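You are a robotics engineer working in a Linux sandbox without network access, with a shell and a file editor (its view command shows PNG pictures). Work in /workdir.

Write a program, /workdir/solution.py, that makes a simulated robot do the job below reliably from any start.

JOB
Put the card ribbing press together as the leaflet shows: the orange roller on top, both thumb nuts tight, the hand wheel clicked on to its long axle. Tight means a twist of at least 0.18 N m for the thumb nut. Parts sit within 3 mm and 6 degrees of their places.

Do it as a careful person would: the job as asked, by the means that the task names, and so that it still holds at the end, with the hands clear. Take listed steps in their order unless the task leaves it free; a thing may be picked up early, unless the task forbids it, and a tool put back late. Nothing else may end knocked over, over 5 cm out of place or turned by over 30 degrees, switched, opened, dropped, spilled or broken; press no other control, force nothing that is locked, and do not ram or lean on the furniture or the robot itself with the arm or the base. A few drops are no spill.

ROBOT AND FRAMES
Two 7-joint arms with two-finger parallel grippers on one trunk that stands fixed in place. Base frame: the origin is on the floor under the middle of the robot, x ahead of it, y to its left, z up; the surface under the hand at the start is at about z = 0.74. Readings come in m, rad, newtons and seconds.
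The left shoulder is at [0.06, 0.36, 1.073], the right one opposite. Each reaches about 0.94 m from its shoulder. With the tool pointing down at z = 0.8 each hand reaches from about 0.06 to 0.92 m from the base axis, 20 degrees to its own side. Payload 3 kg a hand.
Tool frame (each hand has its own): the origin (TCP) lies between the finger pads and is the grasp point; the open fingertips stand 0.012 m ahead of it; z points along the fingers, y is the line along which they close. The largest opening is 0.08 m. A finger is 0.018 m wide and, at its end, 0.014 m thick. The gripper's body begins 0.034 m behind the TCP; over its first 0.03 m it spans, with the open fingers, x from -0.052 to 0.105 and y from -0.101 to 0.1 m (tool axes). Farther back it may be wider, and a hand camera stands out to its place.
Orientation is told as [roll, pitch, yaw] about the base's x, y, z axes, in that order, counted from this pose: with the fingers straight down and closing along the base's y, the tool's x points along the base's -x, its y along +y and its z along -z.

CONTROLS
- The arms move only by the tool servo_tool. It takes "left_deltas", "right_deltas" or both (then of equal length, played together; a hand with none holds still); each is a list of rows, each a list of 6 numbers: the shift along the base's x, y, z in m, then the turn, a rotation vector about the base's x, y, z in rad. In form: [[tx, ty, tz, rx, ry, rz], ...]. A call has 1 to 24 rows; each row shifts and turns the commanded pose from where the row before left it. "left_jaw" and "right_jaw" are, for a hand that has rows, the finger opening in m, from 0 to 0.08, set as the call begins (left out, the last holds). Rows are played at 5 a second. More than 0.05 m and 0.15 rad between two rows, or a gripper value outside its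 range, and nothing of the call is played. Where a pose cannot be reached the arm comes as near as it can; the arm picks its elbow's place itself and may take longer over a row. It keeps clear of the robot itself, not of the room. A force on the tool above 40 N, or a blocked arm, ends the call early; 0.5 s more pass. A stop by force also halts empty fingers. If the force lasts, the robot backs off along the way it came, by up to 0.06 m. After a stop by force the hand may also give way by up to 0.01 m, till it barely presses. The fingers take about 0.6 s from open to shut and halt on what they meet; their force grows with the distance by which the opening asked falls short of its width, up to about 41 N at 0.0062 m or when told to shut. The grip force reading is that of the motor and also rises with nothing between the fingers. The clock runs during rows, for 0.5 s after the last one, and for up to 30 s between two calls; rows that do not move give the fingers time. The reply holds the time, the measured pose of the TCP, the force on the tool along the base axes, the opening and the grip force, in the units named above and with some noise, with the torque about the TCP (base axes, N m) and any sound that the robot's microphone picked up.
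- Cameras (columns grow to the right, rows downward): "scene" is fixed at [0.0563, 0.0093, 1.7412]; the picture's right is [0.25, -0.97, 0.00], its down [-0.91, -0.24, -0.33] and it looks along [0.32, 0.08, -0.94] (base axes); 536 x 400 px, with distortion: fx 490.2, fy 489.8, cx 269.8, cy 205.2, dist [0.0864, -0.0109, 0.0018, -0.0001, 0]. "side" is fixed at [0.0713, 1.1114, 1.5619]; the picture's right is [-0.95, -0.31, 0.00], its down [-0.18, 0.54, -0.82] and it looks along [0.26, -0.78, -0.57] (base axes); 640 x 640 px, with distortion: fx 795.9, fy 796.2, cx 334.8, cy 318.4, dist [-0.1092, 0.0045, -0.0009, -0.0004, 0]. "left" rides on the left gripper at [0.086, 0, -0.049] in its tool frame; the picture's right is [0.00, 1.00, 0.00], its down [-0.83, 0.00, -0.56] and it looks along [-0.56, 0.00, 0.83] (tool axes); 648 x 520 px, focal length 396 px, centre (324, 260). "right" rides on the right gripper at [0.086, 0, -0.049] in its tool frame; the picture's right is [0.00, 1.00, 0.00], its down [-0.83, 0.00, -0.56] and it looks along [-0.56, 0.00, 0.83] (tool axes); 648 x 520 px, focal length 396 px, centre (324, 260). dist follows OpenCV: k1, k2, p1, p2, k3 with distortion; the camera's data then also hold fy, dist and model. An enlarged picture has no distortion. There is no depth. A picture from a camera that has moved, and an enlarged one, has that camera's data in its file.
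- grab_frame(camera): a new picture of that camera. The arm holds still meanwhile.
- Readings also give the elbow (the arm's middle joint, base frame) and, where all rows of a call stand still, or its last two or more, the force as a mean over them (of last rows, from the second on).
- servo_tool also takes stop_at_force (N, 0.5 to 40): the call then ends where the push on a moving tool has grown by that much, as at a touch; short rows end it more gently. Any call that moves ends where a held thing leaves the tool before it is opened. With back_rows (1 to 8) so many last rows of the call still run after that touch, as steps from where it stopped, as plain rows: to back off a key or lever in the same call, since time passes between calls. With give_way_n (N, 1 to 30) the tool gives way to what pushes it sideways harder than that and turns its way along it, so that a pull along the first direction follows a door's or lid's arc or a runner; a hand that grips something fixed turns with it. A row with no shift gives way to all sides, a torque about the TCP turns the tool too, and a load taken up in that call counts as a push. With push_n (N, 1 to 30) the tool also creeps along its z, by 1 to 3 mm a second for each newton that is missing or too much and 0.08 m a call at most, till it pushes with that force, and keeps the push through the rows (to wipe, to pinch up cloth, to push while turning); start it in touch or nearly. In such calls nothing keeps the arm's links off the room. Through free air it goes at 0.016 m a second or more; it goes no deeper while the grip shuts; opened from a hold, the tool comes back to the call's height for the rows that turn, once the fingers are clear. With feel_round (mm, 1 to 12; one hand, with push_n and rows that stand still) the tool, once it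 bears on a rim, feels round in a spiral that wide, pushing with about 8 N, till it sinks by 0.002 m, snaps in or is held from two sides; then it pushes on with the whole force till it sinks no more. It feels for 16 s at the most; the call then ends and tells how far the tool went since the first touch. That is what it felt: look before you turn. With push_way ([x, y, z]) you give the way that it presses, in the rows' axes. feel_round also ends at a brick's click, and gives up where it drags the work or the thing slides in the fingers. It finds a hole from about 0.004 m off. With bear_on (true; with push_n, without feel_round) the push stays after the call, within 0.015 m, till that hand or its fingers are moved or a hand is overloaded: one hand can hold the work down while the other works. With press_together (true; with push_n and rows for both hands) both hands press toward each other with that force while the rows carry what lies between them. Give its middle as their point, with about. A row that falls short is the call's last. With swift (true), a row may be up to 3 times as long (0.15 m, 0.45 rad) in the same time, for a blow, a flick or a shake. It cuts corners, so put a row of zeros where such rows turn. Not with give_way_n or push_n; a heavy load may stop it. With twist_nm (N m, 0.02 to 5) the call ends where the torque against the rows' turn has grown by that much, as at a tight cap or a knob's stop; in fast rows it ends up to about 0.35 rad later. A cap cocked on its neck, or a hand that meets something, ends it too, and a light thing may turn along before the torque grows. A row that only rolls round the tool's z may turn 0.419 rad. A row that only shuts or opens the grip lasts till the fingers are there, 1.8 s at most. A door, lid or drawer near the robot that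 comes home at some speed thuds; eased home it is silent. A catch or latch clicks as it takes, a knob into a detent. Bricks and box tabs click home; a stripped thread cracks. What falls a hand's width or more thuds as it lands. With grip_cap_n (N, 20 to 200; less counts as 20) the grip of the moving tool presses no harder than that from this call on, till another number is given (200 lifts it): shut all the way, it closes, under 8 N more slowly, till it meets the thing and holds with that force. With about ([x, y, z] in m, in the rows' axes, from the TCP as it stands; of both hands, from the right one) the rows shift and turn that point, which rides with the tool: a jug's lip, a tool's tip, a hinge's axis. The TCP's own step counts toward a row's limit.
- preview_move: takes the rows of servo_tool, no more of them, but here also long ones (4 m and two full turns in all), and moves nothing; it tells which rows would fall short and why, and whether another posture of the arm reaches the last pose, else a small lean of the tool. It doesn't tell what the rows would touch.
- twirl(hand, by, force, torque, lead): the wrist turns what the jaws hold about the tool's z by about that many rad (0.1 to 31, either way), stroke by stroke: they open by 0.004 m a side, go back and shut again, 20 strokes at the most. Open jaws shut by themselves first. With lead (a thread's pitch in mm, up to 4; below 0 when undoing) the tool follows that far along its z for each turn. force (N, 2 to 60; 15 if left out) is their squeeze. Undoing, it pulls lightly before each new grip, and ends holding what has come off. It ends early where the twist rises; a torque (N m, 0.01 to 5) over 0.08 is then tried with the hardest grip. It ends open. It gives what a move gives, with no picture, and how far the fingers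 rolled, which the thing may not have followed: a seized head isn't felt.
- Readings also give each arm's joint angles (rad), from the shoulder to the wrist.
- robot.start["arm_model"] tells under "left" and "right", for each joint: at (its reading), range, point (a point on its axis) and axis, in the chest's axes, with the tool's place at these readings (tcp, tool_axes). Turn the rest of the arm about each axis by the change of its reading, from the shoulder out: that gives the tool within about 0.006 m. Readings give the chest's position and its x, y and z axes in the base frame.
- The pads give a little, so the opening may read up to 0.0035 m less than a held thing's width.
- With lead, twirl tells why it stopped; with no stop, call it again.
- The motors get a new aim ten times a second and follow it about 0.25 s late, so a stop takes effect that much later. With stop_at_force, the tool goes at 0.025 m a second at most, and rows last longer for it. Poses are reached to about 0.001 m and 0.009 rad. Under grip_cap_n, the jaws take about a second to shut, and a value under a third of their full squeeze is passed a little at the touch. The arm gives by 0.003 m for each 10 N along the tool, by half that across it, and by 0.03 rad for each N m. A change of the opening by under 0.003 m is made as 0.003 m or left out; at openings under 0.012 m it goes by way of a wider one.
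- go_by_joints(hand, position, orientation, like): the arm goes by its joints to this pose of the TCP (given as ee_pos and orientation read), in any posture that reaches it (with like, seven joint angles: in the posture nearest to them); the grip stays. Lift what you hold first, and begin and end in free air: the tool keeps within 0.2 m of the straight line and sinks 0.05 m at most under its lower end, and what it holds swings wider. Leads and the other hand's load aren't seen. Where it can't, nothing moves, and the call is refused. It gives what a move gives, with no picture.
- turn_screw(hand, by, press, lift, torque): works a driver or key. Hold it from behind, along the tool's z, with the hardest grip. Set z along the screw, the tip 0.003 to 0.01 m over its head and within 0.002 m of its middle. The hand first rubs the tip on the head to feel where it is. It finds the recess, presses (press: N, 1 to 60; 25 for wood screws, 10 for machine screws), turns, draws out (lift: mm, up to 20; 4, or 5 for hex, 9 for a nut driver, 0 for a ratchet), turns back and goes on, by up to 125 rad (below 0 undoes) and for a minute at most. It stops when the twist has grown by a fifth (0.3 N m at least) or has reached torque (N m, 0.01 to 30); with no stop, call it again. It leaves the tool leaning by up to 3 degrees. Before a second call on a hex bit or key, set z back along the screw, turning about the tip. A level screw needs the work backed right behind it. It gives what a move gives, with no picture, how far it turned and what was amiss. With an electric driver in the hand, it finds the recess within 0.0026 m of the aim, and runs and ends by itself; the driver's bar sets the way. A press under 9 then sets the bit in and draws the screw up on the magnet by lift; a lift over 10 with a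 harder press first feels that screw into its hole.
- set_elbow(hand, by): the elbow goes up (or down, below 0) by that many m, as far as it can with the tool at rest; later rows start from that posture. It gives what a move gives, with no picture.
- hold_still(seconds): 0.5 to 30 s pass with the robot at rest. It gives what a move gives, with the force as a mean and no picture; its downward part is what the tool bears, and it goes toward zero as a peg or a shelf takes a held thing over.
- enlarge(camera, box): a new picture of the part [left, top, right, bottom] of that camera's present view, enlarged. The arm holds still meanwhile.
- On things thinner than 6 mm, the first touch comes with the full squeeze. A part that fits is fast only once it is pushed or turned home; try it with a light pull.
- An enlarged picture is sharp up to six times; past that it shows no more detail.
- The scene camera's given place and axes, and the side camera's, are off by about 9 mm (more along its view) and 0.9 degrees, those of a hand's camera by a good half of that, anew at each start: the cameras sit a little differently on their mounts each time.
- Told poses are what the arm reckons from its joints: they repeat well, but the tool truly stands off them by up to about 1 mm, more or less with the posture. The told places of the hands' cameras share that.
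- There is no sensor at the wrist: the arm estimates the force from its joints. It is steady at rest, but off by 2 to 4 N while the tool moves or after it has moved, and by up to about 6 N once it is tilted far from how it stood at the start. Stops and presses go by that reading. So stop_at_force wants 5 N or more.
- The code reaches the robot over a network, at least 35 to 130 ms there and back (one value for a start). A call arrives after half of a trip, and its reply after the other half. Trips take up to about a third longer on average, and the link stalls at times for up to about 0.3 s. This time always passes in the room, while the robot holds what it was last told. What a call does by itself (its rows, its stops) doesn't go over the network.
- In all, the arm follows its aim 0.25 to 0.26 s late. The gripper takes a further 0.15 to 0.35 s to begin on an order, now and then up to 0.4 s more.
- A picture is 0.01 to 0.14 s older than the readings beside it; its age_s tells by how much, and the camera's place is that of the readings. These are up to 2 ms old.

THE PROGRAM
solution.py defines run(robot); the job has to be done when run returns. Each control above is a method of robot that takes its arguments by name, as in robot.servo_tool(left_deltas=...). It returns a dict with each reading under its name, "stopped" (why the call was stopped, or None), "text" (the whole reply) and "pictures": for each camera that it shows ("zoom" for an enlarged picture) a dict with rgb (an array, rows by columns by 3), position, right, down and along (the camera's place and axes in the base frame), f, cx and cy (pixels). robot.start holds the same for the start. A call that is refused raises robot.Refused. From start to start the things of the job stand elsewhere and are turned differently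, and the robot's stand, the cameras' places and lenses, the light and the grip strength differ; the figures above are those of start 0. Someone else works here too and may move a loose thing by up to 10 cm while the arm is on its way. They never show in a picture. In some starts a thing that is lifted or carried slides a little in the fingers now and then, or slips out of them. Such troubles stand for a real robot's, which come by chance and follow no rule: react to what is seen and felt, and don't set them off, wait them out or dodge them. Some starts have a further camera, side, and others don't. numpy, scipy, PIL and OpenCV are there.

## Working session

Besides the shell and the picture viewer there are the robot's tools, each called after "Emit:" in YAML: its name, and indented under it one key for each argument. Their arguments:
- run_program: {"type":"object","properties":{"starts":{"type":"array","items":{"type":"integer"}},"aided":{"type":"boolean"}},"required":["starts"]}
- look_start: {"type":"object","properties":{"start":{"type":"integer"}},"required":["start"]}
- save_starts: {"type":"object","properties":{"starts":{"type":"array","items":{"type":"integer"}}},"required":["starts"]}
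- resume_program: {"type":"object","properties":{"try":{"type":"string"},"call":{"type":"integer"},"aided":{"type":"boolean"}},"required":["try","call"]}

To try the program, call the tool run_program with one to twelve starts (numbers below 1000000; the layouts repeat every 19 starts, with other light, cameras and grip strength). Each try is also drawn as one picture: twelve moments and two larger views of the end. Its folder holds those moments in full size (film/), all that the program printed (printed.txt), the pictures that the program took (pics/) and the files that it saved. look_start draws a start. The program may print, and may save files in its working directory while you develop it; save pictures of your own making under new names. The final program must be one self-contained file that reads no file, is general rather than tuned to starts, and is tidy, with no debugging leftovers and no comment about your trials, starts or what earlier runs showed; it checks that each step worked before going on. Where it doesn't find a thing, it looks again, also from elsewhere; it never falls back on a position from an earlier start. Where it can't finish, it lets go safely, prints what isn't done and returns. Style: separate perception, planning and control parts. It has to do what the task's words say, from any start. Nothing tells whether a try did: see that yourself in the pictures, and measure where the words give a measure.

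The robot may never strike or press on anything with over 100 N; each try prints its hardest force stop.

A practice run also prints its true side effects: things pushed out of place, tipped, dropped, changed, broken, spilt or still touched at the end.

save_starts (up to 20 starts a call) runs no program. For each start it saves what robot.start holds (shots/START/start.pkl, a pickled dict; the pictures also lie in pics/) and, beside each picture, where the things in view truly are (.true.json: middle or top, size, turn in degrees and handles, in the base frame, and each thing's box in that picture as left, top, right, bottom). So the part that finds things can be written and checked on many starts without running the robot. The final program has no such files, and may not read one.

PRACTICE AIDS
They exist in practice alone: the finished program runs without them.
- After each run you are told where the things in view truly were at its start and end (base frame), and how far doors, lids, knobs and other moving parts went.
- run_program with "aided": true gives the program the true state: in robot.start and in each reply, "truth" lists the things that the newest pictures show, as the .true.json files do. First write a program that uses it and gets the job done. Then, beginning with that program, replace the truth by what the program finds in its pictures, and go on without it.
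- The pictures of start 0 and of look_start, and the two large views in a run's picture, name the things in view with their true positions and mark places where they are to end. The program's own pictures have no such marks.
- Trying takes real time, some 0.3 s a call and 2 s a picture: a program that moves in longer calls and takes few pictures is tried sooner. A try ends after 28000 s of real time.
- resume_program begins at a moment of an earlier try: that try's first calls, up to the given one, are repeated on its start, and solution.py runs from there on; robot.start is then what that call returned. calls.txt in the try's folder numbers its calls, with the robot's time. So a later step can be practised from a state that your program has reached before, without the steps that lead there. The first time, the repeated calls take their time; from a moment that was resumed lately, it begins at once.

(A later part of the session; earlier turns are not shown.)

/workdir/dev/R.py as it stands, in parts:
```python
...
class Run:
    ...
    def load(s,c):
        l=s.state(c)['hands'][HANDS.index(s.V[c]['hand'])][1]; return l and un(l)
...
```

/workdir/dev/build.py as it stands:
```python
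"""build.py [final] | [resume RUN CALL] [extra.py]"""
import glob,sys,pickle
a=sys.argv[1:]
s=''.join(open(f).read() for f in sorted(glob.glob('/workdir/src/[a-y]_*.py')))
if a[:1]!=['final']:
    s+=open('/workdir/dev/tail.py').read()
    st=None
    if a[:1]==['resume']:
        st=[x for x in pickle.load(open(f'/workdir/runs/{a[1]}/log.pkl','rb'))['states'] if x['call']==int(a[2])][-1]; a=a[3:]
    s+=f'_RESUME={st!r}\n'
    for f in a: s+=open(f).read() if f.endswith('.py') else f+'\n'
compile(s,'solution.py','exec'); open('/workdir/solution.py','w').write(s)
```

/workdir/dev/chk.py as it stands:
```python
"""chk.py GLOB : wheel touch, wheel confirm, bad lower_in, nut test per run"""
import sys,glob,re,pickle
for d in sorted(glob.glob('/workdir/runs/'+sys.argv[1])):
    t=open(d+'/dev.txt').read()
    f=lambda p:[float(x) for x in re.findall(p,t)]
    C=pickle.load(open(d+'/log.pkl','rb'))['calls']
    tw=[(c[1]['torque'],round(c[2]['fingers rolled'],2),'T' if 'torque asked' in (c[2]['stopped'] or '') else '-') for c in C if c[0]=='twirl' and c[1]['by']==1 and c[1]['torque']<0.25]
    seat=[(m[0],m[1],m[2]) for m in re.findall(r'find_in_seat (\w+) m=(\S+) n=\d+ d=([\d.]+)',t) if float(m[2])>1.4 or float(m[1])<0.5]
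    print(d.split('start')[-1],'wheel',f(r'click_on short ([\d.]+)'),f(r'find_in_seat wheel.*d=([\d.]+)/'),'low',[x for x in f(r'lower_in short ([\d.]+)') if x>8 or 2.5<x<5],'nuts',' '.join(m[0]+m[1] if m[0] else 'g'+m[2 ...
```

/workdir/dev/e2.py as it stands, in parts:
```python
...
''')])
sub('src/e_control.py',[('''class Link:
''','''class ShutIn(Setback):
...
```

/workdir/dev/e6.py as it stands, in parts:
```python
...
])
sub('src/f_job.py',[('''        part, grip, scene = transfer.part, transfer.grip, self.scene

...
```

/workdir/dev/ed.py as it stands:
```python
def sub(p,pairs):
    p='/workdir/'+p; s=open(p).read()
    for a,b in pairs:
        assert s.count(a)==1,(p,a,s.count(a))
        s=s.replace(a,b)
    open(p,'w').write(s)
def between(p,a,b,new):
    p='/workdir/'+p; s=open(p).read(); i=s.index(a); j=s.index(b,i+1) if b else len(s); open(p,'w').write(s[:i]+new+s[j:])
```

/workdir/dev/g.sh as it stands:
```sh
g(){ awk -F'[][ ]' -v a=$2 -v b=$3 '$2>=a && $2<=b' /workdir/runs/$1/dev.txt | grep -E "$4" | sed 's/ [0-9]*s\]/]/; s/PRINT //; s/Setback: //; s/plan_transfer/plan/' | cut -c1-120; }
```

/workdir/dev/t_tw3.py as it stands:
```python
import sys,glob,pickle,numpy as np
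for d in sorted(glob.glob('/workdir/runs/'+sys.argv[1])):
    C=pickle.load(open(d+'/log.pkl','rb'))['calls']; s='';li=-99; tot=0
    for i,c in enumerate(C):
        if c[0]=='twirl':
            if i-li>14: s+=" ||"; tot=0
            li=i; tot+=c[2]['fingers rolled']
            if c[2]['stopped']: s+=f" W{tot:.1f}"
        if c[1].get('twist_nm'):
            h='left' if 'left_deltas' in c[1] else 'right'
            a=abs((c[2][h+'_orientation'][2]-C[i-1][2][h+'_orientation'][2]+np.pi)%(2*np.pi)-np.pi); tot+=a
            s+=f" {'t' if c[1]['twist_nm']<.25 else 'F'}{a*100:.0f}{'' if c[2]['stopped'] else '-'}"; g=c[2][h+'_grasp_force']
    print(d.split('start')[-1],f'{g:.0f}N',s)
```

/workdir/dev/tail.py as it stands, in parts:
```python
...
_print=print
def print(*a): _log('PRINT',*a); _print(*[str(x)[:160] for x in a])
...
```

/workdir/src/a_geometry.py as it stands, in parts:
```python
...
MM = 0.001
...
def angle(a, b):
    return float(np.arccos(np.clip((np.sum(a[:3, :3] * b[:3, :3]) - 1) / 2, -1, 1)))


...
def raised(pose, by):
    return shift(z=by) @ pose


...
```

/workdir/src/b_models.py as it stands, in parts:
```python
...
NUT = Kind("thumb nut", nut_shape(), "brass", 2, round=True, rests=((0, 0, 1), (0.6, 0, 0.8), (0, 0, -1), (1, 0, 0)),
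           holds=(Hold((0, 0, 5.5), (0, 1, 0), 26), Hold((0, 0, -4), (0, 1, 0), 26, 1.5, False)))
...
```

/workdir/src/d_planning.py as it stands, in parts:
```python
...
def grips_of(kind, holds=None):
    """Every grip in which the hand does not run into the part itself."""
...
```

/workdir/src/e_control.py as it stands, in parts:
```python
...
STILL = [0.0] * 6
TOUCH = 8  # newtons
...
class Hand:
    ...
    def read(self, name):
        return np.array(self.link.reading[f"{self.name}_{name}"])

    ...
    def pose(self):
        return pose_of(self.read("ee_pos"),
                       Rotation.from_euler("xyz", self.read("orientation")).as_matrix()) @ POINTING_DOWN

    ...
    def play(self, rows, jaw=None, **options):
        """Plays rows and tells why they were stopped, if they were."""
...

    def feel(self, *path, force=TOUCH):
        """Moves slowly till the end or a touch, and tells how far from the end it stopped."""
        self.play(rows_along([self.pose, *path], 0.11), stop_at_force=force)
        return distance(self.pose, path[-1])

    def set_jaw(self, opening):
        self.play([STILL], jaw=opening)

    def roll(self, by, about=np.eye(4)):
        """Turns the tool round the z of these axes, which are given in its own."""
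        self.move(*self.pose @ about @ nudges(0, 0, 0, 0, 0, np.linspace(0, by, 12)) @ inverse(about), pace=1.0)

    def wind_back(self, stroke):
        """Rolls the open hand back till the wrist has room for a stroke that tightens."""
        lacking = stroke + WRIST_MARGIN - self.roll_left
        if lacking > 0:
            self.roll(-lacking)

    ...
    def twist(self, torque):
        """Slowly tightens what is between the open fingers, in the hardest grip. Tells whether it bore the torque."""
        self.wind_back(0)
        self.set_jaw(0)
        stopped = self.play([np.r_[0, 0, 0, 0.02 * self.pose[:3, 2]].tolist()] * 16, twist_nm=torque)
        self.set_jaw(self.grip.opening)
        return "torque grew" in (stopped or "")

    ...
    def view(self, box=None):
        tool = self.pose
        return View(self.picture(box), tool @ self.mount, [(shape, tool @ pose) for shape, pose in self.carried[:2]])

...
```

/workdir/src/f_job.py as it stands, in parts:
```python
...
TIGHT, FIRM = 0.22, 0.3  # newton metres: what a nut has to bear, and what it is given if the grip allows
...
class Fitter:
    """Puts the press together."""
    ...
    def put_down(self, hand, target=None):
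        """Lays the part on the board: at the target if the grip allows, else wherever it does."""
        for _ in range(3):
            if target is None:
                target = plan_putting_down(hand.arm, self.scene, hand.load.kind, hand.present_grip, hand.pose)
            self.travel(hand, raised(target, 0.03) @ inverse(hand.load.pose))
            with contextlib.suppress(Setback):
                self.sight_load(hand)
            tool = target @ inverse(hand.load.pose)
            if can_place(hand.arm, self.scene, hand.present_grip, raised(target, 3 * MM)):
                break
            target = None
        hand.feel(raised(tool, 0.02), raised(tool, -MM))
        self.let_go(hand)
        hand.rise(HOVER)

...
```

Emit:
run_program:
  starts: [147,148,149,150,151,152,153,154,155,156,157,165]

```text
start 147: the program ran to its end; ended at 924 s after 376 calls; force stops 0; side effects: none; picture: runs/038_start147/film.png
truly, at the start (base frame, m): press frame middle [0.518, 0.029, 0.802], turned 12.0 degrees; bearing block middle [0.494, 0.374, 0.763], turned 157.0 degrees; bearing block middle [0.624, 0.258, 0.763], turned 154.0 degrees; bearing block middle [0.501, -0.104, 0.763], turned 121.0 degrees; bearing block middle [0.523, 0.145, 0.763], turned -91.0 degrees; ribbed roller middle [0.42, 0.27, 0.765], turned -2.0 degrees; ribbed roller middle [0.42, -0.279, 0.765], turned 5.0 degrees; feed platform middle [0.608, 0.356, 0.777], turned -153.0 degrees; feed platform middle [0.634, -0.291, 0.777], turned -52.0 degrees; top plate middle [0.336, -0.079, 0.756], turned 100.0 degrees; thumb nut middle [0.348, 0.066, 0.755], turned 147.0 degrees; thumb nut middle [0.591, -0.152, 0.755], turned -54.0 degrees; hand wheel middle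 [0.505, -0.33, 0.776], turned -92.0 degrees; black project board middle [0.475, 0.0, 0.751], turned -90.0 degrees; ribbing press leaflet middle [0.813, 0.01, 0.873], turned -85.0 degrees; folded teal t-shirt middle [0.646, -0.582, 0.771], turned -89.0 degrees
truly, at the end (base frame, m): press frame middle [0.518, 0.029, 0.802], turned 12.0 degrees; bearing block middle [0.592, 0.045, 0.817], turned 12.0 degrees; bearing block middle [0.592, 0.045, 0.787], turned -168.0 degrees; bearing block middle [0.445, 0.013, 0.817], turned -167.0 degrees; bearing block middle [0.445, 0.013, 0.787], turned 12.0 degrees; ribbed roller middle [0.519, 0.03, 0.792], turned -78.0 degrees; ribbed roller middle [0.509, 0.027, 0.822], turned 103.0 degrees; feed platform middle [0.527, -0.017, 0.791], turned -168.0 degrees; feed platform middle [0.508, 0.074, 0.791], turned 12.0 degrees; top plate middle [0.519, 0.029, 0.84], turned -168.0 degrees; thumb nut middle [0.449, -0.006, 0.855], turned 159.0 degrees; thumb nut middle [0.587, 0.064, 0.855], turned -56.0 degrees; hand wheel middle [0.417, 0.007, 0.822], turned 102.0 degrees
The press is assembled.

start 148: the program ran to its end; ended at 1196 s after 427 calls; force stops 1, the hardest at 40 N; side effects: none; picture: runs/038_start148/film.png
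truly, at the start (base frame, m): press frame middle [0.579, 0.002, 0.802], turned -90.0 degrees; bearing block middle [0.609, 0.128, 0.763], turned -88.0 degrees; bearing block middle [0.514, 0.175, 0.763], turned -86.0 degrees; bearing block middle [0.597, 0.428, 0.763], turned -49.0 degrees; bearing block middle [0.476, 0.401, 0.763], turned -173.0 degrees; ribbed roller middle [0.462, 0.272, 0.765], turned -1.0 degrees; ribbed roller middle [0.466, -0.277, 0.765], turned 5.0 degrees; feed platform middle [0.621, 0.306, 0.777], turned 94.0 degrees; feed platform middle [0.596, -0.241, 0.777], turned 113.0 degrees; top plate middle [0.429, 0.001, 0.756], turned -90.0 degrees; thumb nut middle [0.352, -0.037, 0.755], turned -78.0 degrees; thumb nut middle [0.417, -0.176, 0.755], turned 164.0 degrees; hand wheel middle [0.551, -0.328, 0.776], turned -93.0 degrees; folded teal t-shirt middle [0.696, -0.582, 0.771], turned -89.0 degrees; folded teal t-shirt middle [0.699, -0.578, 0.75], turned -91.0 degrees; ribbing press leaflet middle [0.829, -0.104, 0.873], turned -83.0 degrees
truly, at the end (base frame, m): press frame middle [0.578, 0.003, 0.802], turned -90.0 degrees; bearing block middle [0.579, -0.073, 0.817], turned -90.0 degrees; bearing block middle [0.579, -0.072, 0.787], turned -90.0 degrees; bearing block middle [0.578, 0.078, 0.787], turned -90.0 degrees; bearing block middle [0.578, 0.078, 0.817], turned -90.0 degrees; ribbed roller middle [0.578, 0.003, 0.792], turned 0.0 degrees; ribbed roller middle [0.579, -0.005, 0.822], turned 0.0 degrees; feed platform middle [0.625, 0.003, 0.791], turned 91.0 degrees; feed platform middle [0.532, 0.002, 0.791], turned 91.0 degrees; top plate middle [0.579, 0.003, 0.84], turned -89.0 degrees; thumb nut middle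 [0.558, 0.078, 0.855], turned -57.0 degrees; thumb nut middle [0.598, -0.072, 0.855], turned 166.0 degrees; hand wheel middle [0.579, -0.1, 0.822], turned 179.0 degrees
The press is assembled.

start 149: the program ran to its end; ended at 965 s after 397 calls; force stops 0; side effects: none; picture: runs/038_start149/film.png
truly, at the start (base frame, m): press frame middle [0.593, 0.072, 0.802], turned 8.0 degrees; bearing block middle [0.711, 0.428, 0.759], turned 94.0 degrees; bearing block middle [0.52, 0.426, 0.763], turned 1.0 degrees; bearing block middle [0.538, 0.246, 0.763], turned -168.0 degrees; bearing block middle [0.632, 0.254, 0.763], turned 11.0 degrees; ribbed roller middle [0.47, 0.37, 0.765], turned 1.0 degrees; ribbed roller middle [0.47, -0.179, 0.765], turned 5.0 degrees; feed platform middle [0.585, 0.569, 0.761], turned 9.0 degrees; feed platform middle [0.601, -0.141, 0.777], turned 87.0 degrees; top plate middle [0.435, 0.1, 0.756], turned -90.0 degrees; thumb nut middle [0.357, -0.057, 0.755], turned 131.0 degrees; thumb nut middle [0.396, -0.201, 0.755], turned 113.0 degrees; hand wheel middle [0.555, -0.23, 0.776], turned -92.0 degrees; ribbing press leaflet middle [0.827, 0.117, 0.873], turned -89.0 degrees; black project board middle [0.525, 0.1, 0.751], turned -90.0 degrees; folded teal t-shirt middle [0.695, -0.482, 0.771], turned -89.0 degrees
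truly, at the end (base frame, m): press frame middle [0.593, 0.072, 0.802], turned 8.0 degrees; bearing block middle [0.668, 0.083, 0.817], turned 8.0 degrees; bearing block middle [0.519, 0.062, 0.817], turned 8.0 degrees; bearing block middle [0.519, 0.062, 0.787], turned -172.0 degrees; bearing block middle [0.667, 0.083, 0.787], turned 9.0 degrees; ribbed roller middle [0.593, 0.072, 0.792], turned 98.0 degrees; ribbed roller middle [0.584, 0.071, 0.822], turned 98.0 degrees; feed platform middle [0.6, 0.026, 0.791], turned 8.0 degrees; feed platform middle [0.586, 0.118, 0.791], turned -172.0 degrees; top plate middle [0.593, 0.072, 0.84], turned -172.0 degrees; thumb nut middle [0.522, 0.042, 0.855], turned 138.0 degrees; thumb nut middle [0.664, 0.102, 0.855], turned 138.0 degrees; hand wheel middle [0.49, 0.057, 0.822], turned -82.0 degrees
The press is assembled.

start 150: the program ran to its end; ended at 1061 s after 427 calls; force stops 0; side effects: none; picture: runs/038_start150/film.png
truly, at the start (base frame, m): press frame middle [0.547, 0.057, 0.802], turned -70.0 degrees; bearing block middle [0.465, 0.409, 0.763], turned 84.0 degrees; bearing block middle [0.29, 0.22, 0.759], turned 137.0 degrees; bearing block middle [0.676, 0.288, 0.753], turned 162.0 degrees; bearing block middle [0.656, 0.402, 0.76], turned -69.0 degrees; ribbed roller middle [0.42, 0.32, 0.765], turned -1.0 degrees; ribbed roller middle [0.42, -0.229, 0.765], turned 3.0 degrees; feed platform middle [0.571, 0.479, 0.777], turned -73.0 degrees; feed platform middle [0.616, -0.218, 0.777], turned -179.0 degrees; top plate middle [0.377, 0.071, 0.756], turned 83.0 degrees; thumb nut middle [0.586, 0.267, 0.755], turned 125.0 degrees; thumb nut middle [0.353, -0.22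, 0.755], turned -2.0 degrees; hand wheel middle [0.505, -0.28, 0.776], turned -92.0 degrees; black project board middle [0.475, 0.05, 0.751], turned -90.0 degrees; ribbing press leaflet middle [0.809, 0.005, 0.873], turned -84.0 degrees; folded teal t-shirt middle [0.645, -0.532, 0.771], turned -89.0 degrees
truly, at the end (base frame, m): press frame middle [0.547, 0.057, 0.802], turned -70.0 degrees; bearing block middle [0.521, 0.128, 0.787], turned 110.0 degrees; bearing block middle [0.573, -0.014, 0.817], turned -70.0 degrees; bearing block middle [0.521, 0.128, 0.817], turned -70.0 degrees; bearing block middle [0.572, -0.013, 0.787], turned -70.0 degrees; ribbed roller middle [0.547, 0.058, 0.792], turned 20.0 degrees; ribbed roller middle [0.55, 0.049, 0.822], turned 20.0 degrees; feed platform middle [0.59, 0.074, 0.791], turned -70.0 degrees; feed platform middle [0.503, 0.041, 0.791], turned -71.0 degrees; top plate middle [0.547, 0.058, 0.84], turned 110.0 degrees; thumb nut middle [0.591, -0.007, 0.855], turned 90.0 degrees; thumb nut middle [0.503, 0.121, 0.855], turned 21.0 degrees; hand wheel middle [0.582, -0.039, 0.822], turned -162.0 degrees
The press is assembled.

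start 151: the program ran to its end; ended at 996 s after 397 calls; force stops 0; side effects: none; picture: runs/038_start151/film.png
truly, at the start (base frame, m): press frame middle [0.526, 0.064, 0.802], turned -89.0 degrees; bearing block middle [0.634, 0.052, 0.763], turned -157.0 degrees; bearing block middle [0.473, 0.248, 0.763], turned -4.0 degrees; bearing block middle [0.456, 0.424, 0.763], turned 119.0 degrees; bearing block middle [0.474, 0.352, 0.763], turned -160.0 degrees; ribbed roller middle [0.406, 0.332, 0.765], turned 0.0 degrees; ribbed roller middle [0.417, -0.217, 0.765], turned 3.0 degrees; feed platform middle [0.617, 0.448, 0.777], turned 143.0 degrees; feed platform middle [0.652, -0.256, 0.775], turned 13.0 degrees; top plate middle [0.385, 0.071, 0.756], turned 74.0 degrees; thumb nut middle [0.562, 0.213, 0.755], turned 153.0 degrees; thumb nut middle [0.608, -0.336, 0.755], turned 50.0 degrees; hand wheel middle [0.503, -0.266, 0.776], turned -93.0 degrees; black project board middle [0.466, 0.063, 0.751], turned -89.0 degrees; folded teal t-shirt middle [0.645, -0.532, 0.771], turned -89.0 degrees; ribbing press leaflet middle [0.815, 0.013, 0.873], turned -94.0 degrees
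truly, at the end (base frame, m): press frame middle [0.526, 0.064, 0.802], turned -89.0 degrees; bearing block middle [0.528, -0.01, 0.817], turned -89.0 degrees; bearing block middle [0.528, -0.011, 0.787], turned -89.0 degrees; bearing block middle [0.525, 0.139, 0.787], turned 91.0 degrees; bearing block middle [0.524, 0.14, 0.817], turned -89.0 degrees; ribbed roller middle [0.527, 0.065, 0.792], turned 1.0 degrees; ribbed roller middle [0.526, 0.056, 0.822], turned 1.0 degrees; feed platform middle [0.573, 0.066, 0.791], turned 91.0 degrees; feed platform middle [0.48, 0.063, 0.791], turned 91.0 degrees; top plate middle [0.526, 0.065, 0.84], turned 91.0 degrees; thumb nut middle [0.505, 0.139, 0.855], turned -105.0 degrees; thumb nut middle [0.547, -0.01, 0.855], turned 69.0 degrees; hand wheel middle [0.529, -0.039, 0.822], turned 180.0 degrees
The press is assembled.

start 152: the program ran to its end; ended at 974 s after 385 calls; force stops 0; side effects: none; picture: runs/038_start152/film.png
truly, at the start (base frame, m): press frame middle [0.484, 0.109, 0.802], turned -89.0 degrees; bearing block middle [0.569, 0.462, 0.763], turned 138.0 degrees; bearing block middle [0.277, 0.354, 0.763], turned 74.0 degrees; bearing block middle [0.582, 0.235, 0.763], turned -116.0 degrees; bearing block middle [0.272, 0.304, 0.763], turned 57.0 degrees; ribbed roller middle [0.364, 0.376, 0.765], turned 0.0 degrees; ribbed roller middle [0.374, -0.173, 0.765], turned 6.0 degrees; feed platform middle [0.456, 0.443, 0.777], turned -16.0 degrees; feed platform middle [0.586, -0.174, 0.777], turned 17.0 degrees; top plate middle [0.352, 0.037, 0.756], turned 89.0 degrees; thumb nut middle [0.362, 0.251, 0.755], turned 39.0 degrees; thumb nut middle [0.277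, 0.097, 0.755], turned -109.0 degrees; hand wheel middle [0.46, -0.222, 0.776], turned -92.0 degrees; ribbing press leaflet middle [0.765, 0.145, 0.873], turned -87.0 degrees; black project board middle [0.424, 0.107, 0.751], turned -89.0 degrees
truly, at the end (base frame, m): press frame middle [0.484, 0.109, 0.802], turned -89.0 degrees; bearing block middle [0.483, 0.184, 0.787], turned 91.0 degrees; bearing block middle [0.485, 0.034, 0.817], turned -89.0 degrees; bearing block middle [0.486, 0.034, 0.787], turned -89.0 degrees; bearing block middle [0.482, 0.184, 0.817], turned 91.0 degrees; ribbed roller middle [0.484, 0.109, 0.792], turned 1.0 degrees; ribbed roller middle [0.484, 0.1, 0.822], turned 1.0 degrees; feed platform middle [0.437, 0.108, 0.791], turned -88.0 degrees; feed platform middle [0.531, 0.109, 0.791], turned 91.0 degrees; top plate middle [0.484, 0.109, 0.84], turned 91.0 degrees; thumb nut middle [0.505, 0.034, 0.855], turned -22.0 degrees; thumb nut middle [0.463, 0.183, 0.855], turned -130.0 degrees; hand wheel middle [0.486, 0.006, 0.822], turned 2.0 degrees
The press is assembled.

start 153: the program ran to its end; ended at 1144 s after 450 calls; force stops 0; side effects: none; picture: runs/038_start153/film.png
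truly, at the start (base frame, m): press frame middle [0.6, -0.016, 0.802], turned -6.0 degrees; bearing block middle [0.551, -0.144, 0.763], turned -126.0 degrees; bearing block middle [0.424, 0.124, 0.763], turned -29.0 degrees; bearing block middle [0.397, 0.242, 0.763], turned -76.0 degrees; bearing block middle [0.559, 0.107, 0.763], turned -138.0 degrees; ribbed roller middle [0.465, 0.267, 0.765], turned -1.0 degrees; ribbed roller middle [0.457, -0.282, 0.765], turned 5.0 degrees; feed platform middle [0.625, 0.382, 0.777], turned -27.0 degrees; feed platform middle [0.671, -0.383, 0.777], turned 35.0 degrees; top plate middle [0.426, -0.003, 0.756], turned -91.0 degrees; thumb nut middle [0.409, -0.133, 0.755], turned 95.0 degrees; thumb nut middle [0.592, -0.216, 0.755], turned -44.0 degrees; hand wheel middle [0.541, -0.335, 0.776], turned -91.0 degrees; black project board middle [0.516, -0.004, 0.751], turned -91.0 degrees; ribbing press leaflet middle [0.852, 0.006, 0.873], turned -100.0 degrees; folded teal t-shirt middle [0.696, -0.582, 0.771], turned -89.0 degrees
truly, at the end (base frame, m): press frame middle [0.6, -0.015, 0.802], turned -6.0 degrees; bearing block middle [0.675, -0.023, 0.787], turned 174.0 degrees; bearing block middle [0.525, -0.008, 0.787], turned -6.0 degrees; bearing block middle [0.526, -0.008, 0.817], turned -6.0 degrees; bearing block middle [0.675, -0.023, 0.817], turned 174.0 degrees; ribbed roller middle [0.6, -0.015, 0.792], turned -96.0 degrees; ribbed roller middle [0.591, -0.014, 0.822], turned -96.0 degrees; feed platform middle [0.595, -0.062, 0.791], turned 174.0 degrees; feed platform middle [0.605, 0.031, 0.791], turned 174.0 degrees; top plate middle [0.6, -0.016, 0.84], turned 174.0 degrees; thumb nut middle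 [0.524, -0.027, 0.855], turned 65.0 degrees; thumb nut middle [0.677, -0.004, 0.855], turned -22.0 degrees; hand wheel middle [0.497, -0.005, 0.822], turned 84.0 degrees
Setback: stopped in row 13 (right hand): the held thing left the tool
Setback: stopped in row 4 (right hand): the held thing left the tool
The press is assembled.

start 154: the program ran to its end; ended at 923 s after 380 calls; force stops 0; side effects: none; picture: runs/038_start154/film.png
truly, at the start (base frame, m): press frame middle [0.542, 0.114, 0.802], turned -89.0 degrees; bearing block middle [0.354, 0.445, 0.763], turned -30.0 degrees; bearing block middle [0.608, 0.388, 0.763], turned -112.0 degrees; bearing block middle [0.458, 0.523, 0.763], turned -171.0 degrees; bearing block middle [0.5, 0.345, 0.763], turned -106.0 degrees; ribbed roller middle [0.424, 0.383, 0.765], turned -3.0 degrees; ribbed roller middle [0.429, -0.166, 0.765], turned 4.0 degrees; feed platform middle [0.6, 0.493, 0.777], turned -18.0 degrees; feed platform middle [0.551, -0.059, 0.777], turned 140.0 degrees; top plate middle [0.33, 0.273, 0.756], turned 73.0 degrees; thumb nut middle [0.643, 0.332, 0.755], turned 96.0 degrees; thumb nut middle [0.363, -0.067, 0.755], turned -21.0 degrees; hand wheel middle [0.514, -0.216, 0.776], turned -93.0 degrees; black project board middle [0.482, 0.113, 0.751], turned -89.0 degrees; ribbing press leaflet middle [0.793, 0.158, 0.873], turned -85.0 degrees
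truly, at the end (base frame, m): press frame middle [0.542, 0.114, 0.802], turned -89.0 degrees; bearing block middle [0.542, 0.039, 0.817], turned 90.0 degrees; bearing block middle [0.541, 0.189, 0.787], turned -90.0 degrees; bearing block middle [0.541, 0.19, 0.817], turned 91.0 degrees; bearing block middle [0.542, 0.039, 0.787], turned -89.0 degrees; ribbed roller middle [0.541, 0.114, 0.792], turned 1.0 degrees; ribbed roller middle [0.541, 0.106, 0.822], turned 0.0 degrees; feed platform middle [0.495, 0.115, 0.791], turned -90.0 degrees; feed platform middle [0.588, 0.115, 0.791], turned 90.0 degrees; top plate middle [0.541, 0.114, 0.84], turned 91.0 degrees; thumb nut middle [0.562, 0.04, 0.855], turned 39.0 degrees; thumb nut middle [0.521, 0.189, 0.855], turned 11.0 degrees; hand wheel middle [0.542, 0.012, 0.822], turned -180.0 degrees
The press is assembled.

start 155: the program ran to its end; ended at 1073 s after 457 calls; force stops 0; side effects: none; picture: runs/038_start155/film.png
truly, at the start (base frame, m): press frame middle [0.636, 0.051, 0.802], turned 73.0 degrees; bearing block middle [0.454, 0.126, 0.763], turned 48.0 degrees; bearing block middle [0.833, 0.344, 0.755], turned -26.0 degrees; bearing block middle [0.446, 0.261, 0.763], turned 17.0 degrees; bearing block middle [0.73, 0.246, 0.763], turned 170.0 degrees; ribbed roller middle [0.52, 0.27, 0.765], turned -3.0 degrees; ribbed roller middle [0.52, -0.279, 0.765], turned 4.0 degrees; feed platform middle [0.675, 0.421, 0.777], turned 81.0 degrees; feed platform middle [0.636, -0.412, 0.777], turned -178.0 degrees; top plate middle [0.485, 0.0, 0.756], turned -90.0 degrees; thumb nut middle [0.423, -0.037, 0.755], turned -97.0 degrees; thumb nut middle [0.645, -0.231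, 0.755], turned -158.0 degrees; hand wheel middle [0.605, -0.33, 0.776], turned -91.0 degrees; black project board middle [0.575, 0.0, 0.751], turned -90.0 degrees
truly, at the end (base frame, m): press frame middle [0.636, 0.051, 0.802], turned 73.0 degrees; bearing block middle [0.614, -0.021, 0.787], turned -107.0 degrees; bearing block middle [0.658, 0.124, 0.817], turned 73.0 degrees; bearing block middle [0.614, -0.02, 0.817], turned -107.0 degrees; bearing block middle [0.658, 0.123, 0.787], turned 73.0 degrees; ribbed roller middle [0.636, 0.052, 0.792], turned -17.0 degrees; ribbed roller middle [0.633, 0.043, 0.822], turned -17.0 degrees; feed platform middle [0.68, 0.037, 0.791], turned 73.0 degrees; feed platform middle [0.591, 0.065, 0.791], turned -107.0 degrees; top plate middle [0.636, 0.05, 0.84], turned -107.0 degrees; thumb nut middle [0.639, 0.129, 0.855], turned -90.0 degrees; thumb nut middle [0.632, -0.026, 0.855], turned -148.0 degrees; hand wheel middle [0.605, -0.048, 0.822], turned 163.0 degrees
Setback: stopped in row 7 (right hand): the held thing left the tool
Setback: stopped in row 6 (left hand): the held thing left the tool
The press is assembled.

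start 156: the program ran to its end; ended at 960 s after 396 calls; force stops 0; side effects: none; picture: runs/038_start156/film.png
truly, at the start (base frame, m): press frame middle [0.598, -0.054, 0.802], turned 87.0 degrees; bearing block middle [0.716, 0.367, 0.763], turned 15.0 degrees; bearing block middle [0.557, 0.145, 0.763], turned 159.0 degrees; bearing block middle [0.553, 0.346, 0.763], turned 168.0 degrees; bearing block middle [0.648, 0.335, 0.763], turned -173.0 degrees; ribbed roller middle [0.507, 0.276, 0.765], turned 2.0 degrees; ribbed roller middle [0.519, -0.273, 0.765], turned 7.0 degrees; feed platform middle [0.679, 0.215, 0.777], turned 74.0 degrees; feed platform middle [0.755, -0.354, 0.776], turned -39.0 degrees; top plate middle [0.461, 0.057, 0.756], turned 88.0 degrees; thumb nut middle [0.462, 0.206, 0.755], turned -123.0 degrees; thumb nut middle [0.432, -0.251, 0.755], turned -113.0 degrees; hand wheel middle [0.605, -0.322, 0.776], turned -91.0 degrees; black project board middle [0.568, 0.007, 0.751], turned -89.0 degrees
truly, at the end (base frame, m): press frame middle [0.598, -0.054, 0.802], turned 87.0 degrees; bearing block middle [0.602, 0.021, 0.787], turned 87.0 degrees; bearing block middle [0.595, -0.129, 0.787], turned 87.0 degrees; bearing block middle [0.595, -0.129, 0.817], turned 88.0 degrees; bearing block middle [0.601, 0.021, 0.817], turned -92.0 degrees; ribbed roller middle [0.598, -0.054, 0.792], turned -3.0 degrees; ribbed roller middle [0.598, -0.064, 0.822], turned 178.0 degrees; feed platform middle [0.645, -0.057, 0.791], turned 87.0 degrees; feed platform middle [0.551, -0.052, 0.791], turned -92.0 degrees; top plate middle [0.598, -0.054, 0.84], turned 87.0 degrees; thumb nut middle [0.582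, 0.021, 0.855], turned -174.0 degrees; thumb nut middle [0.614, -0.13, 0.855], turned -102.0 degrees; hand wheel middle [0.594, -0.158, 0.822], turned 178.0 degrees
The press is assembled.

start 157: the program ran to its end; ended at 1122 s after 435 calls; force stops 0; side effects: none; picture: runs/038_start157/film.png
truly, at the start (base frame, m): press frame middle [0.556, 0.056, 0.802], turned -2.0 degrees; bearing block middle [0.394, 0.25, 0.763], turned 170.0 degrees; bearing block middle [0.571, 0.543, 0.76], turned -13.0 degrees; bearing block middle [0.442, 0.234, 0.763], turned 136.0 degrees; bearing block middle [0.275, 0.159, 0.753], turned 161.0 degrees; ribbed roller middle [0.42, 0.37, 0.765], turned 1.0 degrees; ribbed roller middle [0.42, -0.179, 0.765], turned 6.0 degrees; feed platform middle [0.345, 0.367, 0.777], turned -115.0 degrees; feed platform middle [0.519, -0.153, 0.777], turned -167.0 degrees; top plate middle [0.389, 0.052, 0.756], turned 86.0 degrees; thumb nut middle [0.502, 0.472, 0.755], turned -90.0 degrees; thumb nut middle [0.312, -0.103, 0.755], turned 179.0 degrees; hand wheel middle [0.505, -0.23, 0.776], turned -92.0 degrees; ribbing press leaflet middle [0.792, 0.155, 0.873], turned -92.0 degrees; black project board middle [0.475, 0.1, 0.751], turned -90.0 degrees; folded teal t-shirt middle [0.646, -0.482, 0.771], turned -89.0 degrees
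truly, at the end (base frame, m): press frame middle [0.556, 0.057, 0.802], turned -2.0 degrees; bearing block middle [0.481, 0.06, 0.817], turned 178.0 degrees; bearing block middle [0.481, 0.06, 0.787], turned 177.0 degrees; bearing block middle [0.631, 0.054, 0.787], turned -3.0 degrees; bearing block middle [0.631, 0.054, 0.817], turned 178.0 degrees; ribbed roller middle [0.556, 0.056, 0.792], turned 87.0 degrees; ribbed roller middle [0.548, 0.057, 0.822], turned 88.0 degrees; feed platform middle [0.558, 0.103, 0.791], turned -3.0 degrees; feed platform middle [0.555, 0.01, 0.791], turned 178.0 degrees; top plate middle [0.556, 0.056, 0.84], turned -3.0 degrees; thumb nut middle [0.632, 0.073, 0.855], turned -139.0 degrees; thumb nut middle [0.48, 0.04, 0.855], turned 178.0 degrees; hand wheel middle [0.453, 0.061, 0.822], turned -92.0 degrees
The press is assembled.

start 165: the program ran to its end; ended at 1011 s after 399 calls; force stops 0; side effects: none; picture: runs/038_start165/film.png
truly, at the start (base frame, m): press frame middle [0.623, -0.023, 0.802], turned 8.0 degrees; bearing block middle [0.595, 0.103, 0.763], turned -118.0 degrees; bearing block middle [0.44, 0.272, 0.763], turned 104.0 degrees; bearing block middle [0.625, 0.292, 0.763], turned 167.0 degrees; bearing block middle [0.571, 0.376, 0.763], turned -57.0 degrees; ribbed roller middle [0.52, 0.32, 0.765], turned 2.0 degrees; ribbed roller middle [0.52, -0.229, 0.765], turned 9.0 degrees; feed platform middle [0.737, 0.342, 0.777], turned -102.0 degrees; feed platform middle [0.738, -0.247, 0.777], turned 107.0 degrees; top plate middle [0.416, -0.032, 0.756], turned 82.0 degrees; thumb nut middle [0.577, 0.425, 0.755], turned -4.0 degrees; thumb nut middle [0.715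, 0.093, 0.755], turned 80.0 degrees; hand wheel middle [0.605, -0.28, 0.776], turned -92.0 degrees; black project board middle [0.575, 0.05, 0.751], turned -90.0 degrees; ribbing press leaflet middle [0.913, 0.071, 0.873], turned -84.0 degrees
truly, at the end (base frame, m): press frame middle [0.623, -0.023, 0.802], turned 7.0 degrees; bearing block middle [0.548, -0.032, 0.787], turned -173.0 degrees; bearing block middle [0.697, -0.013, 0.787], turned -173.0 degrees; bearing block middle [0.548, -0.033, 0.817], turned 8.0 degrees; bearing block middle [0.697, -0.012, 0.817], turned -172.0 degrees; ribbed roller middle [0.623, -0.022, 0.792], turned -83.0 degrees; ribbed roller middle [0.613, -0.024, 0.822], turned 98.0 degrees; feed platform middle [0.629, -0.069, 0.791], turned -173.0 degrees; feed platform middle [0.617, 0.023, 0.791], turned -173.0 degrees; top plate middle [0.622, -0.023, 0.84], turned -172.0 degrees; thumb nut middle [0.695, 0.006, 0.855], turned -57.0 degrees; thumb nut middle [0.551, -0.052, 0.855], turned 112.0 degrees; hand wheel middle [0.519, -0.037, 0.822], turned 98.0 degrees
The press is assembled.
```

```bash
cd /workdir; python dev/chk.py '038*' | sed 's/nuts.*//'; python dev/t_tw3.py '038*'; grep -n "limit" runs/038_start148/dev.txt | cut -c1-200; grep -E "twirl|twist|on_stud|limit" runs/038_start148/dev.txt | cut -c1-120
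```

```text
147 wheel [3.2] [0.9] low [8.1] 
148 wheel [4.2] [0.1] low [] 
149 wheel [2.4] [1.0] low [] 
150 wheel [3.1] [0.6] low [] 
151 wheel [3.7] [0.4] low [] 
152 wheel [4.3] [0.5] low [] 
153 wheel [2.9] [0.8] low [] 
154 wheel [2.9] [0.4] low [] 
155 wheel [3.2] [0.9] low [] 
156 wheel [4.0] [1.1] low [] 
157 wheel [3.1] [0.2] low [] 
165 wheel [1.9] [1.2] low [] 
147 38N  || W35.1 t3 F8 || W36.5 t1 F1
148 33N  || W44.4 t1 F32- t25 || W42.0 t1 F1
149 30N  || W35.4 t1 F12 || W35.4 t2 F31- t1
150 29N  || W35.4 t2 F1 || W35.1 t2 F2
151 42N  || W36.5 t1 F1 || W35.1 t1 F4
152 33N  || W37.5 t9 F32- t15 || W36.5 t1 F32- t26
153 42N  || W35.3 t7 F12 || W35.1 t1 F1
154 38N  || W36.0 t2 F3 || W36.1 t1 F2
155 30N  || W36.5 t1 F3 || W35.4 t4 F12
156 35N  || W36.5 t1 F3 || W35.1 t3 F19
157 25N  || W35.1 t3 F2 || W35.1 t1 F3
165 43N  || W35.1 t1 F14 || W36.5 t4 F0
66:[96 182s]   stopped: stopped in row 8 (left hand): the force on the tool passed its limit at 40 N (the readings are from after the stop); the commanded pose is now the measured one
[96 182s]   stopped: stopped in row 8 (left hand): the force on the tool passed its limit at 40 N (the readings are from
[249 554s] twirl False j [ 0.11  0.81  0.69  1.61 -0.61  0.93 -2.32] 
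[251 555s] find_on_stud nut m=0.94 n=109 d=3.4/0.2  gap 3.4 
[261 602s] twirl False j [ 0.14  0.8   0.65  1.6  -0.58  0.94 -2.3 ] 
[263 604s] find_on_stud nut m=0.94 n=109 d=2.0/0.1  gap 2.0 
[273 651s] twirl False j [ 0.14  0.79  0.65  1.62 -0.58  0.9  -2.31] 
[275 653s] find_on_stud nut m=0.94 n=109 d=0.6/0.1  gap 0.5 
[285 710s] twirl False j [ 0.19  0.77  0.58  1.62 -0.51  0.89 -1.96] 
[287 712s] find_on_stud nut m=0.98 n=109 d=0.8/0.1  gap -0.7 
[295 792s]   stopped: the twist at the wrist rose to the torque asked for
[295 792s] twirl True j [ 0.55  0.68  0.15  1.63 -0.13  0.84  0.26] 
[297 794s] find_on_stud nut m=0.94 n=110 d=0.5/0.0  gap -0.4 
[300 798s] twist 0.22 True 
[303 806s] twist 0.3 False 
[306 812s] twist 0.22 True 
[335 889s] twirl False j [-0.11  0.46  0.63  2.12 -0.44  0.68 -2.29] 
[337 891s] find_on_stud nut m=0.94 n=110 d=4.0/0.1  gap 4.0 
[347 938s] twirl False j [-0.13  0.48  0.64  2.11 -0.45  0.69 -2.3 ] 
[349 939s] find_on_stud nut m=0.95 n=110 d=2.1/0.1  gap 2.1 
[359 986s] twirl False j [-0.14  0.47  0.65  2.13 -0.46  0.67 -2.3 ] 
[361 987s] find_on_stud nut m=0.96 n=110 d=0.8/0.2  gap 0.8 
[371 1056s] twirl False j [-0.02  0.45  0.53  2.12 -0.36  0.66 -1.66] 
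[373 1057s] find_on_stud nut m=0.99 n=110 d=0.2/0.2  gap -0.1 
[379 1103s]   stopped: the twist at the wrist rose to the torque asked for
[379 1103s] twirl True j [ 0.19  0.41  0.33  2.13 -0.22  0.64 -0.59] 
[381 1104s] find_on_stud nut m=0.97 n=110 d=0.5/0.3  gap -0.4 
[384 1108s] twist 0.22 True 
[387 1112s] twist 0.3 True 
```

```bash
cd /workdir/dev && . g.sh; g 038_start148 80 104 . | cut -c1-140; python - <<'E'
import pickle,numpy as np
np.set_printoptions(suppress=True,precision=1,linewidth=200)
C=pickle.load(open('/workdir/runs/038_start148/log.pkl','rb'))['calls']
def show(rng,h):
  for i in rng:
    c=C[i-1]
    if c[0]=='grab_frame': continue
    rows=np.array(c[1].get(h+'_deltas',[[0]*6]))
    print(i,c[0],len(rows),(rows.sum(0)*1000).round(),{k:v for k,v in c[1].items() if 'deltas' not in k and c[0]!='twirl'},c[2].get('time'),c[2].get(h+'_ee_pos'),c[2].get(h+'_orientation'),c[2].get(h+'_joint angles'),c[2].get(h+'_wrist_force'),c[2].get('fingers rolled',''))
show(range(92,99),'left'); h=[c[1]['hand'] for c in C if c[0]=='twirl'][0]; show(range(252,259),h)
E
python o.py 038_start148 93 95 100
```

```text
[80] find_in_hand roller m=0.84 n=189 d=0.3/0.2  
[80] find_frame frame m=0.59 n=1203 d=0.3/0.1  
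[81] feel lower_in short 0.5 F [ 0.1 -1.2 -3.5] 
[84] find_frame frame m=0.65 n=741 d=0.2/0.1  
[84] find_in_seat roller m=0.89 n=255 d=0.8/0.1  
[87] find_again plate m=0.98 n=206 d=1.4/0.2  
[89] fit plate m=0.99 n=412 d=0.2/0.2  
[90] feel reach_for short 0.8 F [1.2 0.5 1. ] 
[91] set_jaw left 55.8 33.0N 
[93] find_in_hand plate m=0.95 n=103 d=0.2/0.2  
[95] find_in_hand plate m=0.95 n=103 d=0.0/0.1  
[96]   stopped: stopped in row 8 (left hand): the force on the tool passed its limit at 40 N (the readings are from afte
[96] feel put_down short 1.2 F [ 0.1  0.7 -1.9] 
[98] plan feed platform 0.3 left hold [54 -8 26] gc 0.3 tilt 1 0 slide 0  
[100] find_again platform m=0.90 n=335 d=0.9/0.7  
[102] fit platform m=0.93 n=594 d=0.1/0.2  
[103] feel reach_for short 1.0 F [1.3 0.8 1.2] 
[104] set_jaw left 5.4 32.9N 
92 servo_tool 5 [ 0.  0. 25.  0.  0.  0.] {} 175.7 [0.429, 0.0016, 0.7889] [-0.009, 0.0, -1.559] [0.52, 0.456, 0.218, 2.318, -0.236, 0.393, -0.623] [1.4, 0.5, -4.1] 
94 servo_tool 12 [  6. -77.   5.   2. -10. 514.] {} 179.1 [0.4351, -0.0751, 0.7939] [0.0, -0.002, -1.049] [0.724, 0.546, 0.127, 2.112, -0.138, 0.49, -0.096] [0.9, 1.9, -2.4] 
96 servo_tool 8 [ -0.  -0. -31.   2.  -1.   5.] {'stop_at_force': 8} 182.2 [0.4355, -0.0751, 0.7636] [0.0, -0.002, -1.049] [0.733, 0.618, 0.113, 2.089, -0.152, 0.44, -0.086] [0.1, 0.7, -1.9] 
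97 servo_tool 1 [0. 0. 0. 0. 0. 0.] {'left_jaw': 0.066} 183.2 [0.4356, -0.0752, 0.7637] [0.0, -0.002, -1.049] [0.733, 0.618, 0.113, 2.089, -0.152, 0.44, -0.086] [0.3, 1.2, 0.9] 
98 servo_tool 8 [ 0.  0. 70.  0.  0.  0.] {} 185.5 [0.4351, -0.0747, 0.834] [0.0, -0.002, -1.049] [0.703, 0.454, 0.15, 2.129, -0.12, 0.564, -0.106] [0.3, 0.8, -1.2] 
252 servo_tool 3 [-0.  0. -1. 13.  5. -0.] {} 556.9 [0.5979, -0.0726, 0.8675] [0.003, 0.003, 2.951] [0.113, 0.815, 0.691, 1.606, -0.609, 0.941, -2.316] [-1.0, 1.3, -0.4] 
253 servo_tool 24 [   0.    0.    0.   -7.   11. 3152.] {} 562.3 [0.5986, -0.0728, 0.8678] [-0.007, -0.007, -0.181] [0.564, 0.674, 0.133, 1.634, -0.108, 0.833, 0.559] [0.7, 1.1, 0.1] 
254 servo_tool 1 [0. 0. 0. 0. 0. 0.] {} 563.2 [0.5986, -0.0727, 0.8678] [-0.007, -0.007, -0.185] [0.562, 0.674, 0.133, 1.634, -0.11, 0.831, 0.555] [0.8, 0.9, 0.3] 
255 twirl 1 [0 0 0 0 0 0] {} 572.0 [0.5985, -0.0723, 0.8673] [0.004, 0.0, 2.96] [0.122, 0.812, 0.679, 1.602, -0.593, 0.941, -2.316] [-0.3, 0.5, -0.7] 3.142
256 servo_tool 24 [   0.    0.    0.    2.   12. 3152.] {} 577.4 [0.5985, -0.0725, 0.8673] [0.003, 0.004, -0.173] [0.578, 0.679, 0.117, 1.621, -0.099, 0.852, 0.562] [-0.4, 2.3, -1.0] 
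257 servo_tool 1 [0. 0. 0. 0. 0. 0.] {} 578.3 [0.5985, -0.0725, 0.8674] [0.004, 0.004, -0.176] [0.576, 0.679, 0.119, 1.621, -0.099, 0.852, 0.56] [-0.4, 2.3, -0.7] 
258 twirl 1 [0 0 0 0 0 0] {} 587.1 [0.5987, -0.0724, 0.867] [-0.002, 0.0, 2.967] [0.136, 0.808, 0.665, 1.599, -0.585, 0.944, -2.314] [0.3, 0.7, -1.6] 3.142
```

```bash
cd /workdir/dev && python - <<'E'
from ed import *
sub('src/e_control.py',[("def feel(self, *path, force=TOUCH):","def feel(self, *path, force=TOUCH, pace=0.11):"),("[self.pose, *path], 0.11), stop_at","[self.pose, *path], pace), stop_at")])
sub('src/f_job.py',[("hand.feel(raised(tool, 0.02), raised(tool, -MM))","hand.feel(raised(tool, 0.02), raised(tool, -MM), pace=0.04)")])
E
cat > x_tq2.py <<'E'
def _EXPERIMENT(robot):
    f=Fitter(robot); h=[x for x in f.hands.values() if x.name==_H][0]; h.grip=grips_of(NUT)[0]
    home=h.pose[:3,3].copy()
    def ang():
        v=h.view(); T=v.truth or []
        n=min((t for t in T if 'nut' in t['name']),key=lambda t:np.linalg.norm(home-t['centre']))
        return n['yaw']
    def mean(rows,n=16):
        t=[]
        for k in range(n): h.play(rows); t.append(h.read('ft_torque')[2])
        return f"{np.mean(t):.3f}+-{np.std(t)/n**.5:.3f}"
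    _print('yaw',ang())
    for tq in (TIGHT,FIRM,TIGHT):
        a=h.pose; r=h.twist(tq); _print(tq,r,round(angle(a,h.pose),2),'yaw',ang())
    h.wind_back(2.5); h.roll(0.3); step=[[0,0,0,0,0,-0.02]]*2
    _print('open turning',mean(step)); h.set_jaw(0); _print('shut still',mean([STILL]))
    _print('shut turning',mean(step)); _print('shut still after',mean([STILL])); h.set_jaw(0.038); _print('open still',mean([STILL]),'yaw',ang(),f.link.heard)
E
cd ..; python dev/build.py resume 038_start148 297 dev/x_tq2.py '_H="left"'
```

```text
(no output)
```

Emit:
resume_program:
  try: "038_start148"
  call: 297
  aided: true

```text
start 148: the program ran to its end; ended at 885 s after 97 calls; force stops 1, the hardest at 40 N; side effects: none; picture: runs/039_start148/film.png
truly, at the start (base frame, m): press frame middle [0.579, 0.002, 0.802], turned -90.0 degrees; bearing block middle [0.609, 0.128, 0.763], turned -88.0 degrees; bearing block middle [0.514, 0.175, 0.763], turned -86.0 degrees; bearing block middle [0.597, 0.428, 0.763], turned -49.0 degrees; bearing block middle [0.476, 0.401, 0.763], turned -173.0 degrees; ribbed roller middle [0.462, 0.272, 0.765], turned -1.0 degrees; ribbed roller middle [0.466, -0.277, 0.765], turned 5.0 degrees; feed platform middle [0.621, 0.306, 0.777], turned 94.0 degrees; feed platform middle [0.596, -0.241, 0.777], turned 113.0 degrees; top plate middle [0.429, 0.001, 0.756], turned -90.0 degrees; thumb nut middle [0.352, -0.037, 0.755], turned -78.0 degrees; thumb nut middle [0.417, -0.176, 0.755], turned 164.0 degrees; hand wheel middle [0.551, -0.328, 0.776], turned -93.0 degrees; folded teal t-shirt middle [0.696, -0.582, 0.771], turned -89.0 degrees; folded teal t-shirt middle [0.699, -0.578, 0.75],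 turned -91.0 degrees; ribbing press leaflet middle [0.829, -0.104, 0.873], turned -83.0 degrees
truly, at the end (base frame, m): press frame middle [0.579, 0.002, 0.802], turned -90.0 degrees; bearing block middle [0.579, -0.073, 0.817], turned -90.0 degrees; bearing block middle [0.579, -0.072, 0.787], turned -90.0 degrees; bearing block middle [0.578, 0.077, 0.787], turned -90.0 degrees; bearing block middle [0.579, 0.077, 0.817], turned -90.0 degrees; ribbed roller middle [0.578, 0.002, 0.792], turned 0.0 degrees; ribbed roller middle [0.579, -0.006, 0.822], turned 0.0 degrees; feed platform middle [0.626, 0.003, 0.791], turned 91.0 degrees; feed platform middle [0.532, 0.002, 0.791], turned 90.0 degrees; top plate middle [0.58, 0.002, 0.84], turned -89.0 degrees; thumb nut middle [0.352, -0.037, 0.755], turned -78.0 degrees; thumb nut middle [0.599, -0.072, 0.855], turned 165.0 degrees; hand wheel middle [0.551, -0.328, 0.776], turned -161.0 degrees; black project board middle [0.519, 0.002, 0.751], turned -90.0 degrees; ribbing press leaflet middle [0.829, -0.104, 0.873], turned -83.0 degrees
yaw 168.0
0.22 True 0.0 yaw 168.0
0.3 True 0.04 yaw 168.0
0.22 True 0.0 yaw 167.0
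open turning -0.013+-0.015
shut still -0.066+-0.019
shut turning 0.187+-0.027
shut still after 0.069+-0.009
open still -0.020+-0.002 yaw 165.0
```

```bash
cd /workdir && python dev/build.py
```

```text
(no output)
```

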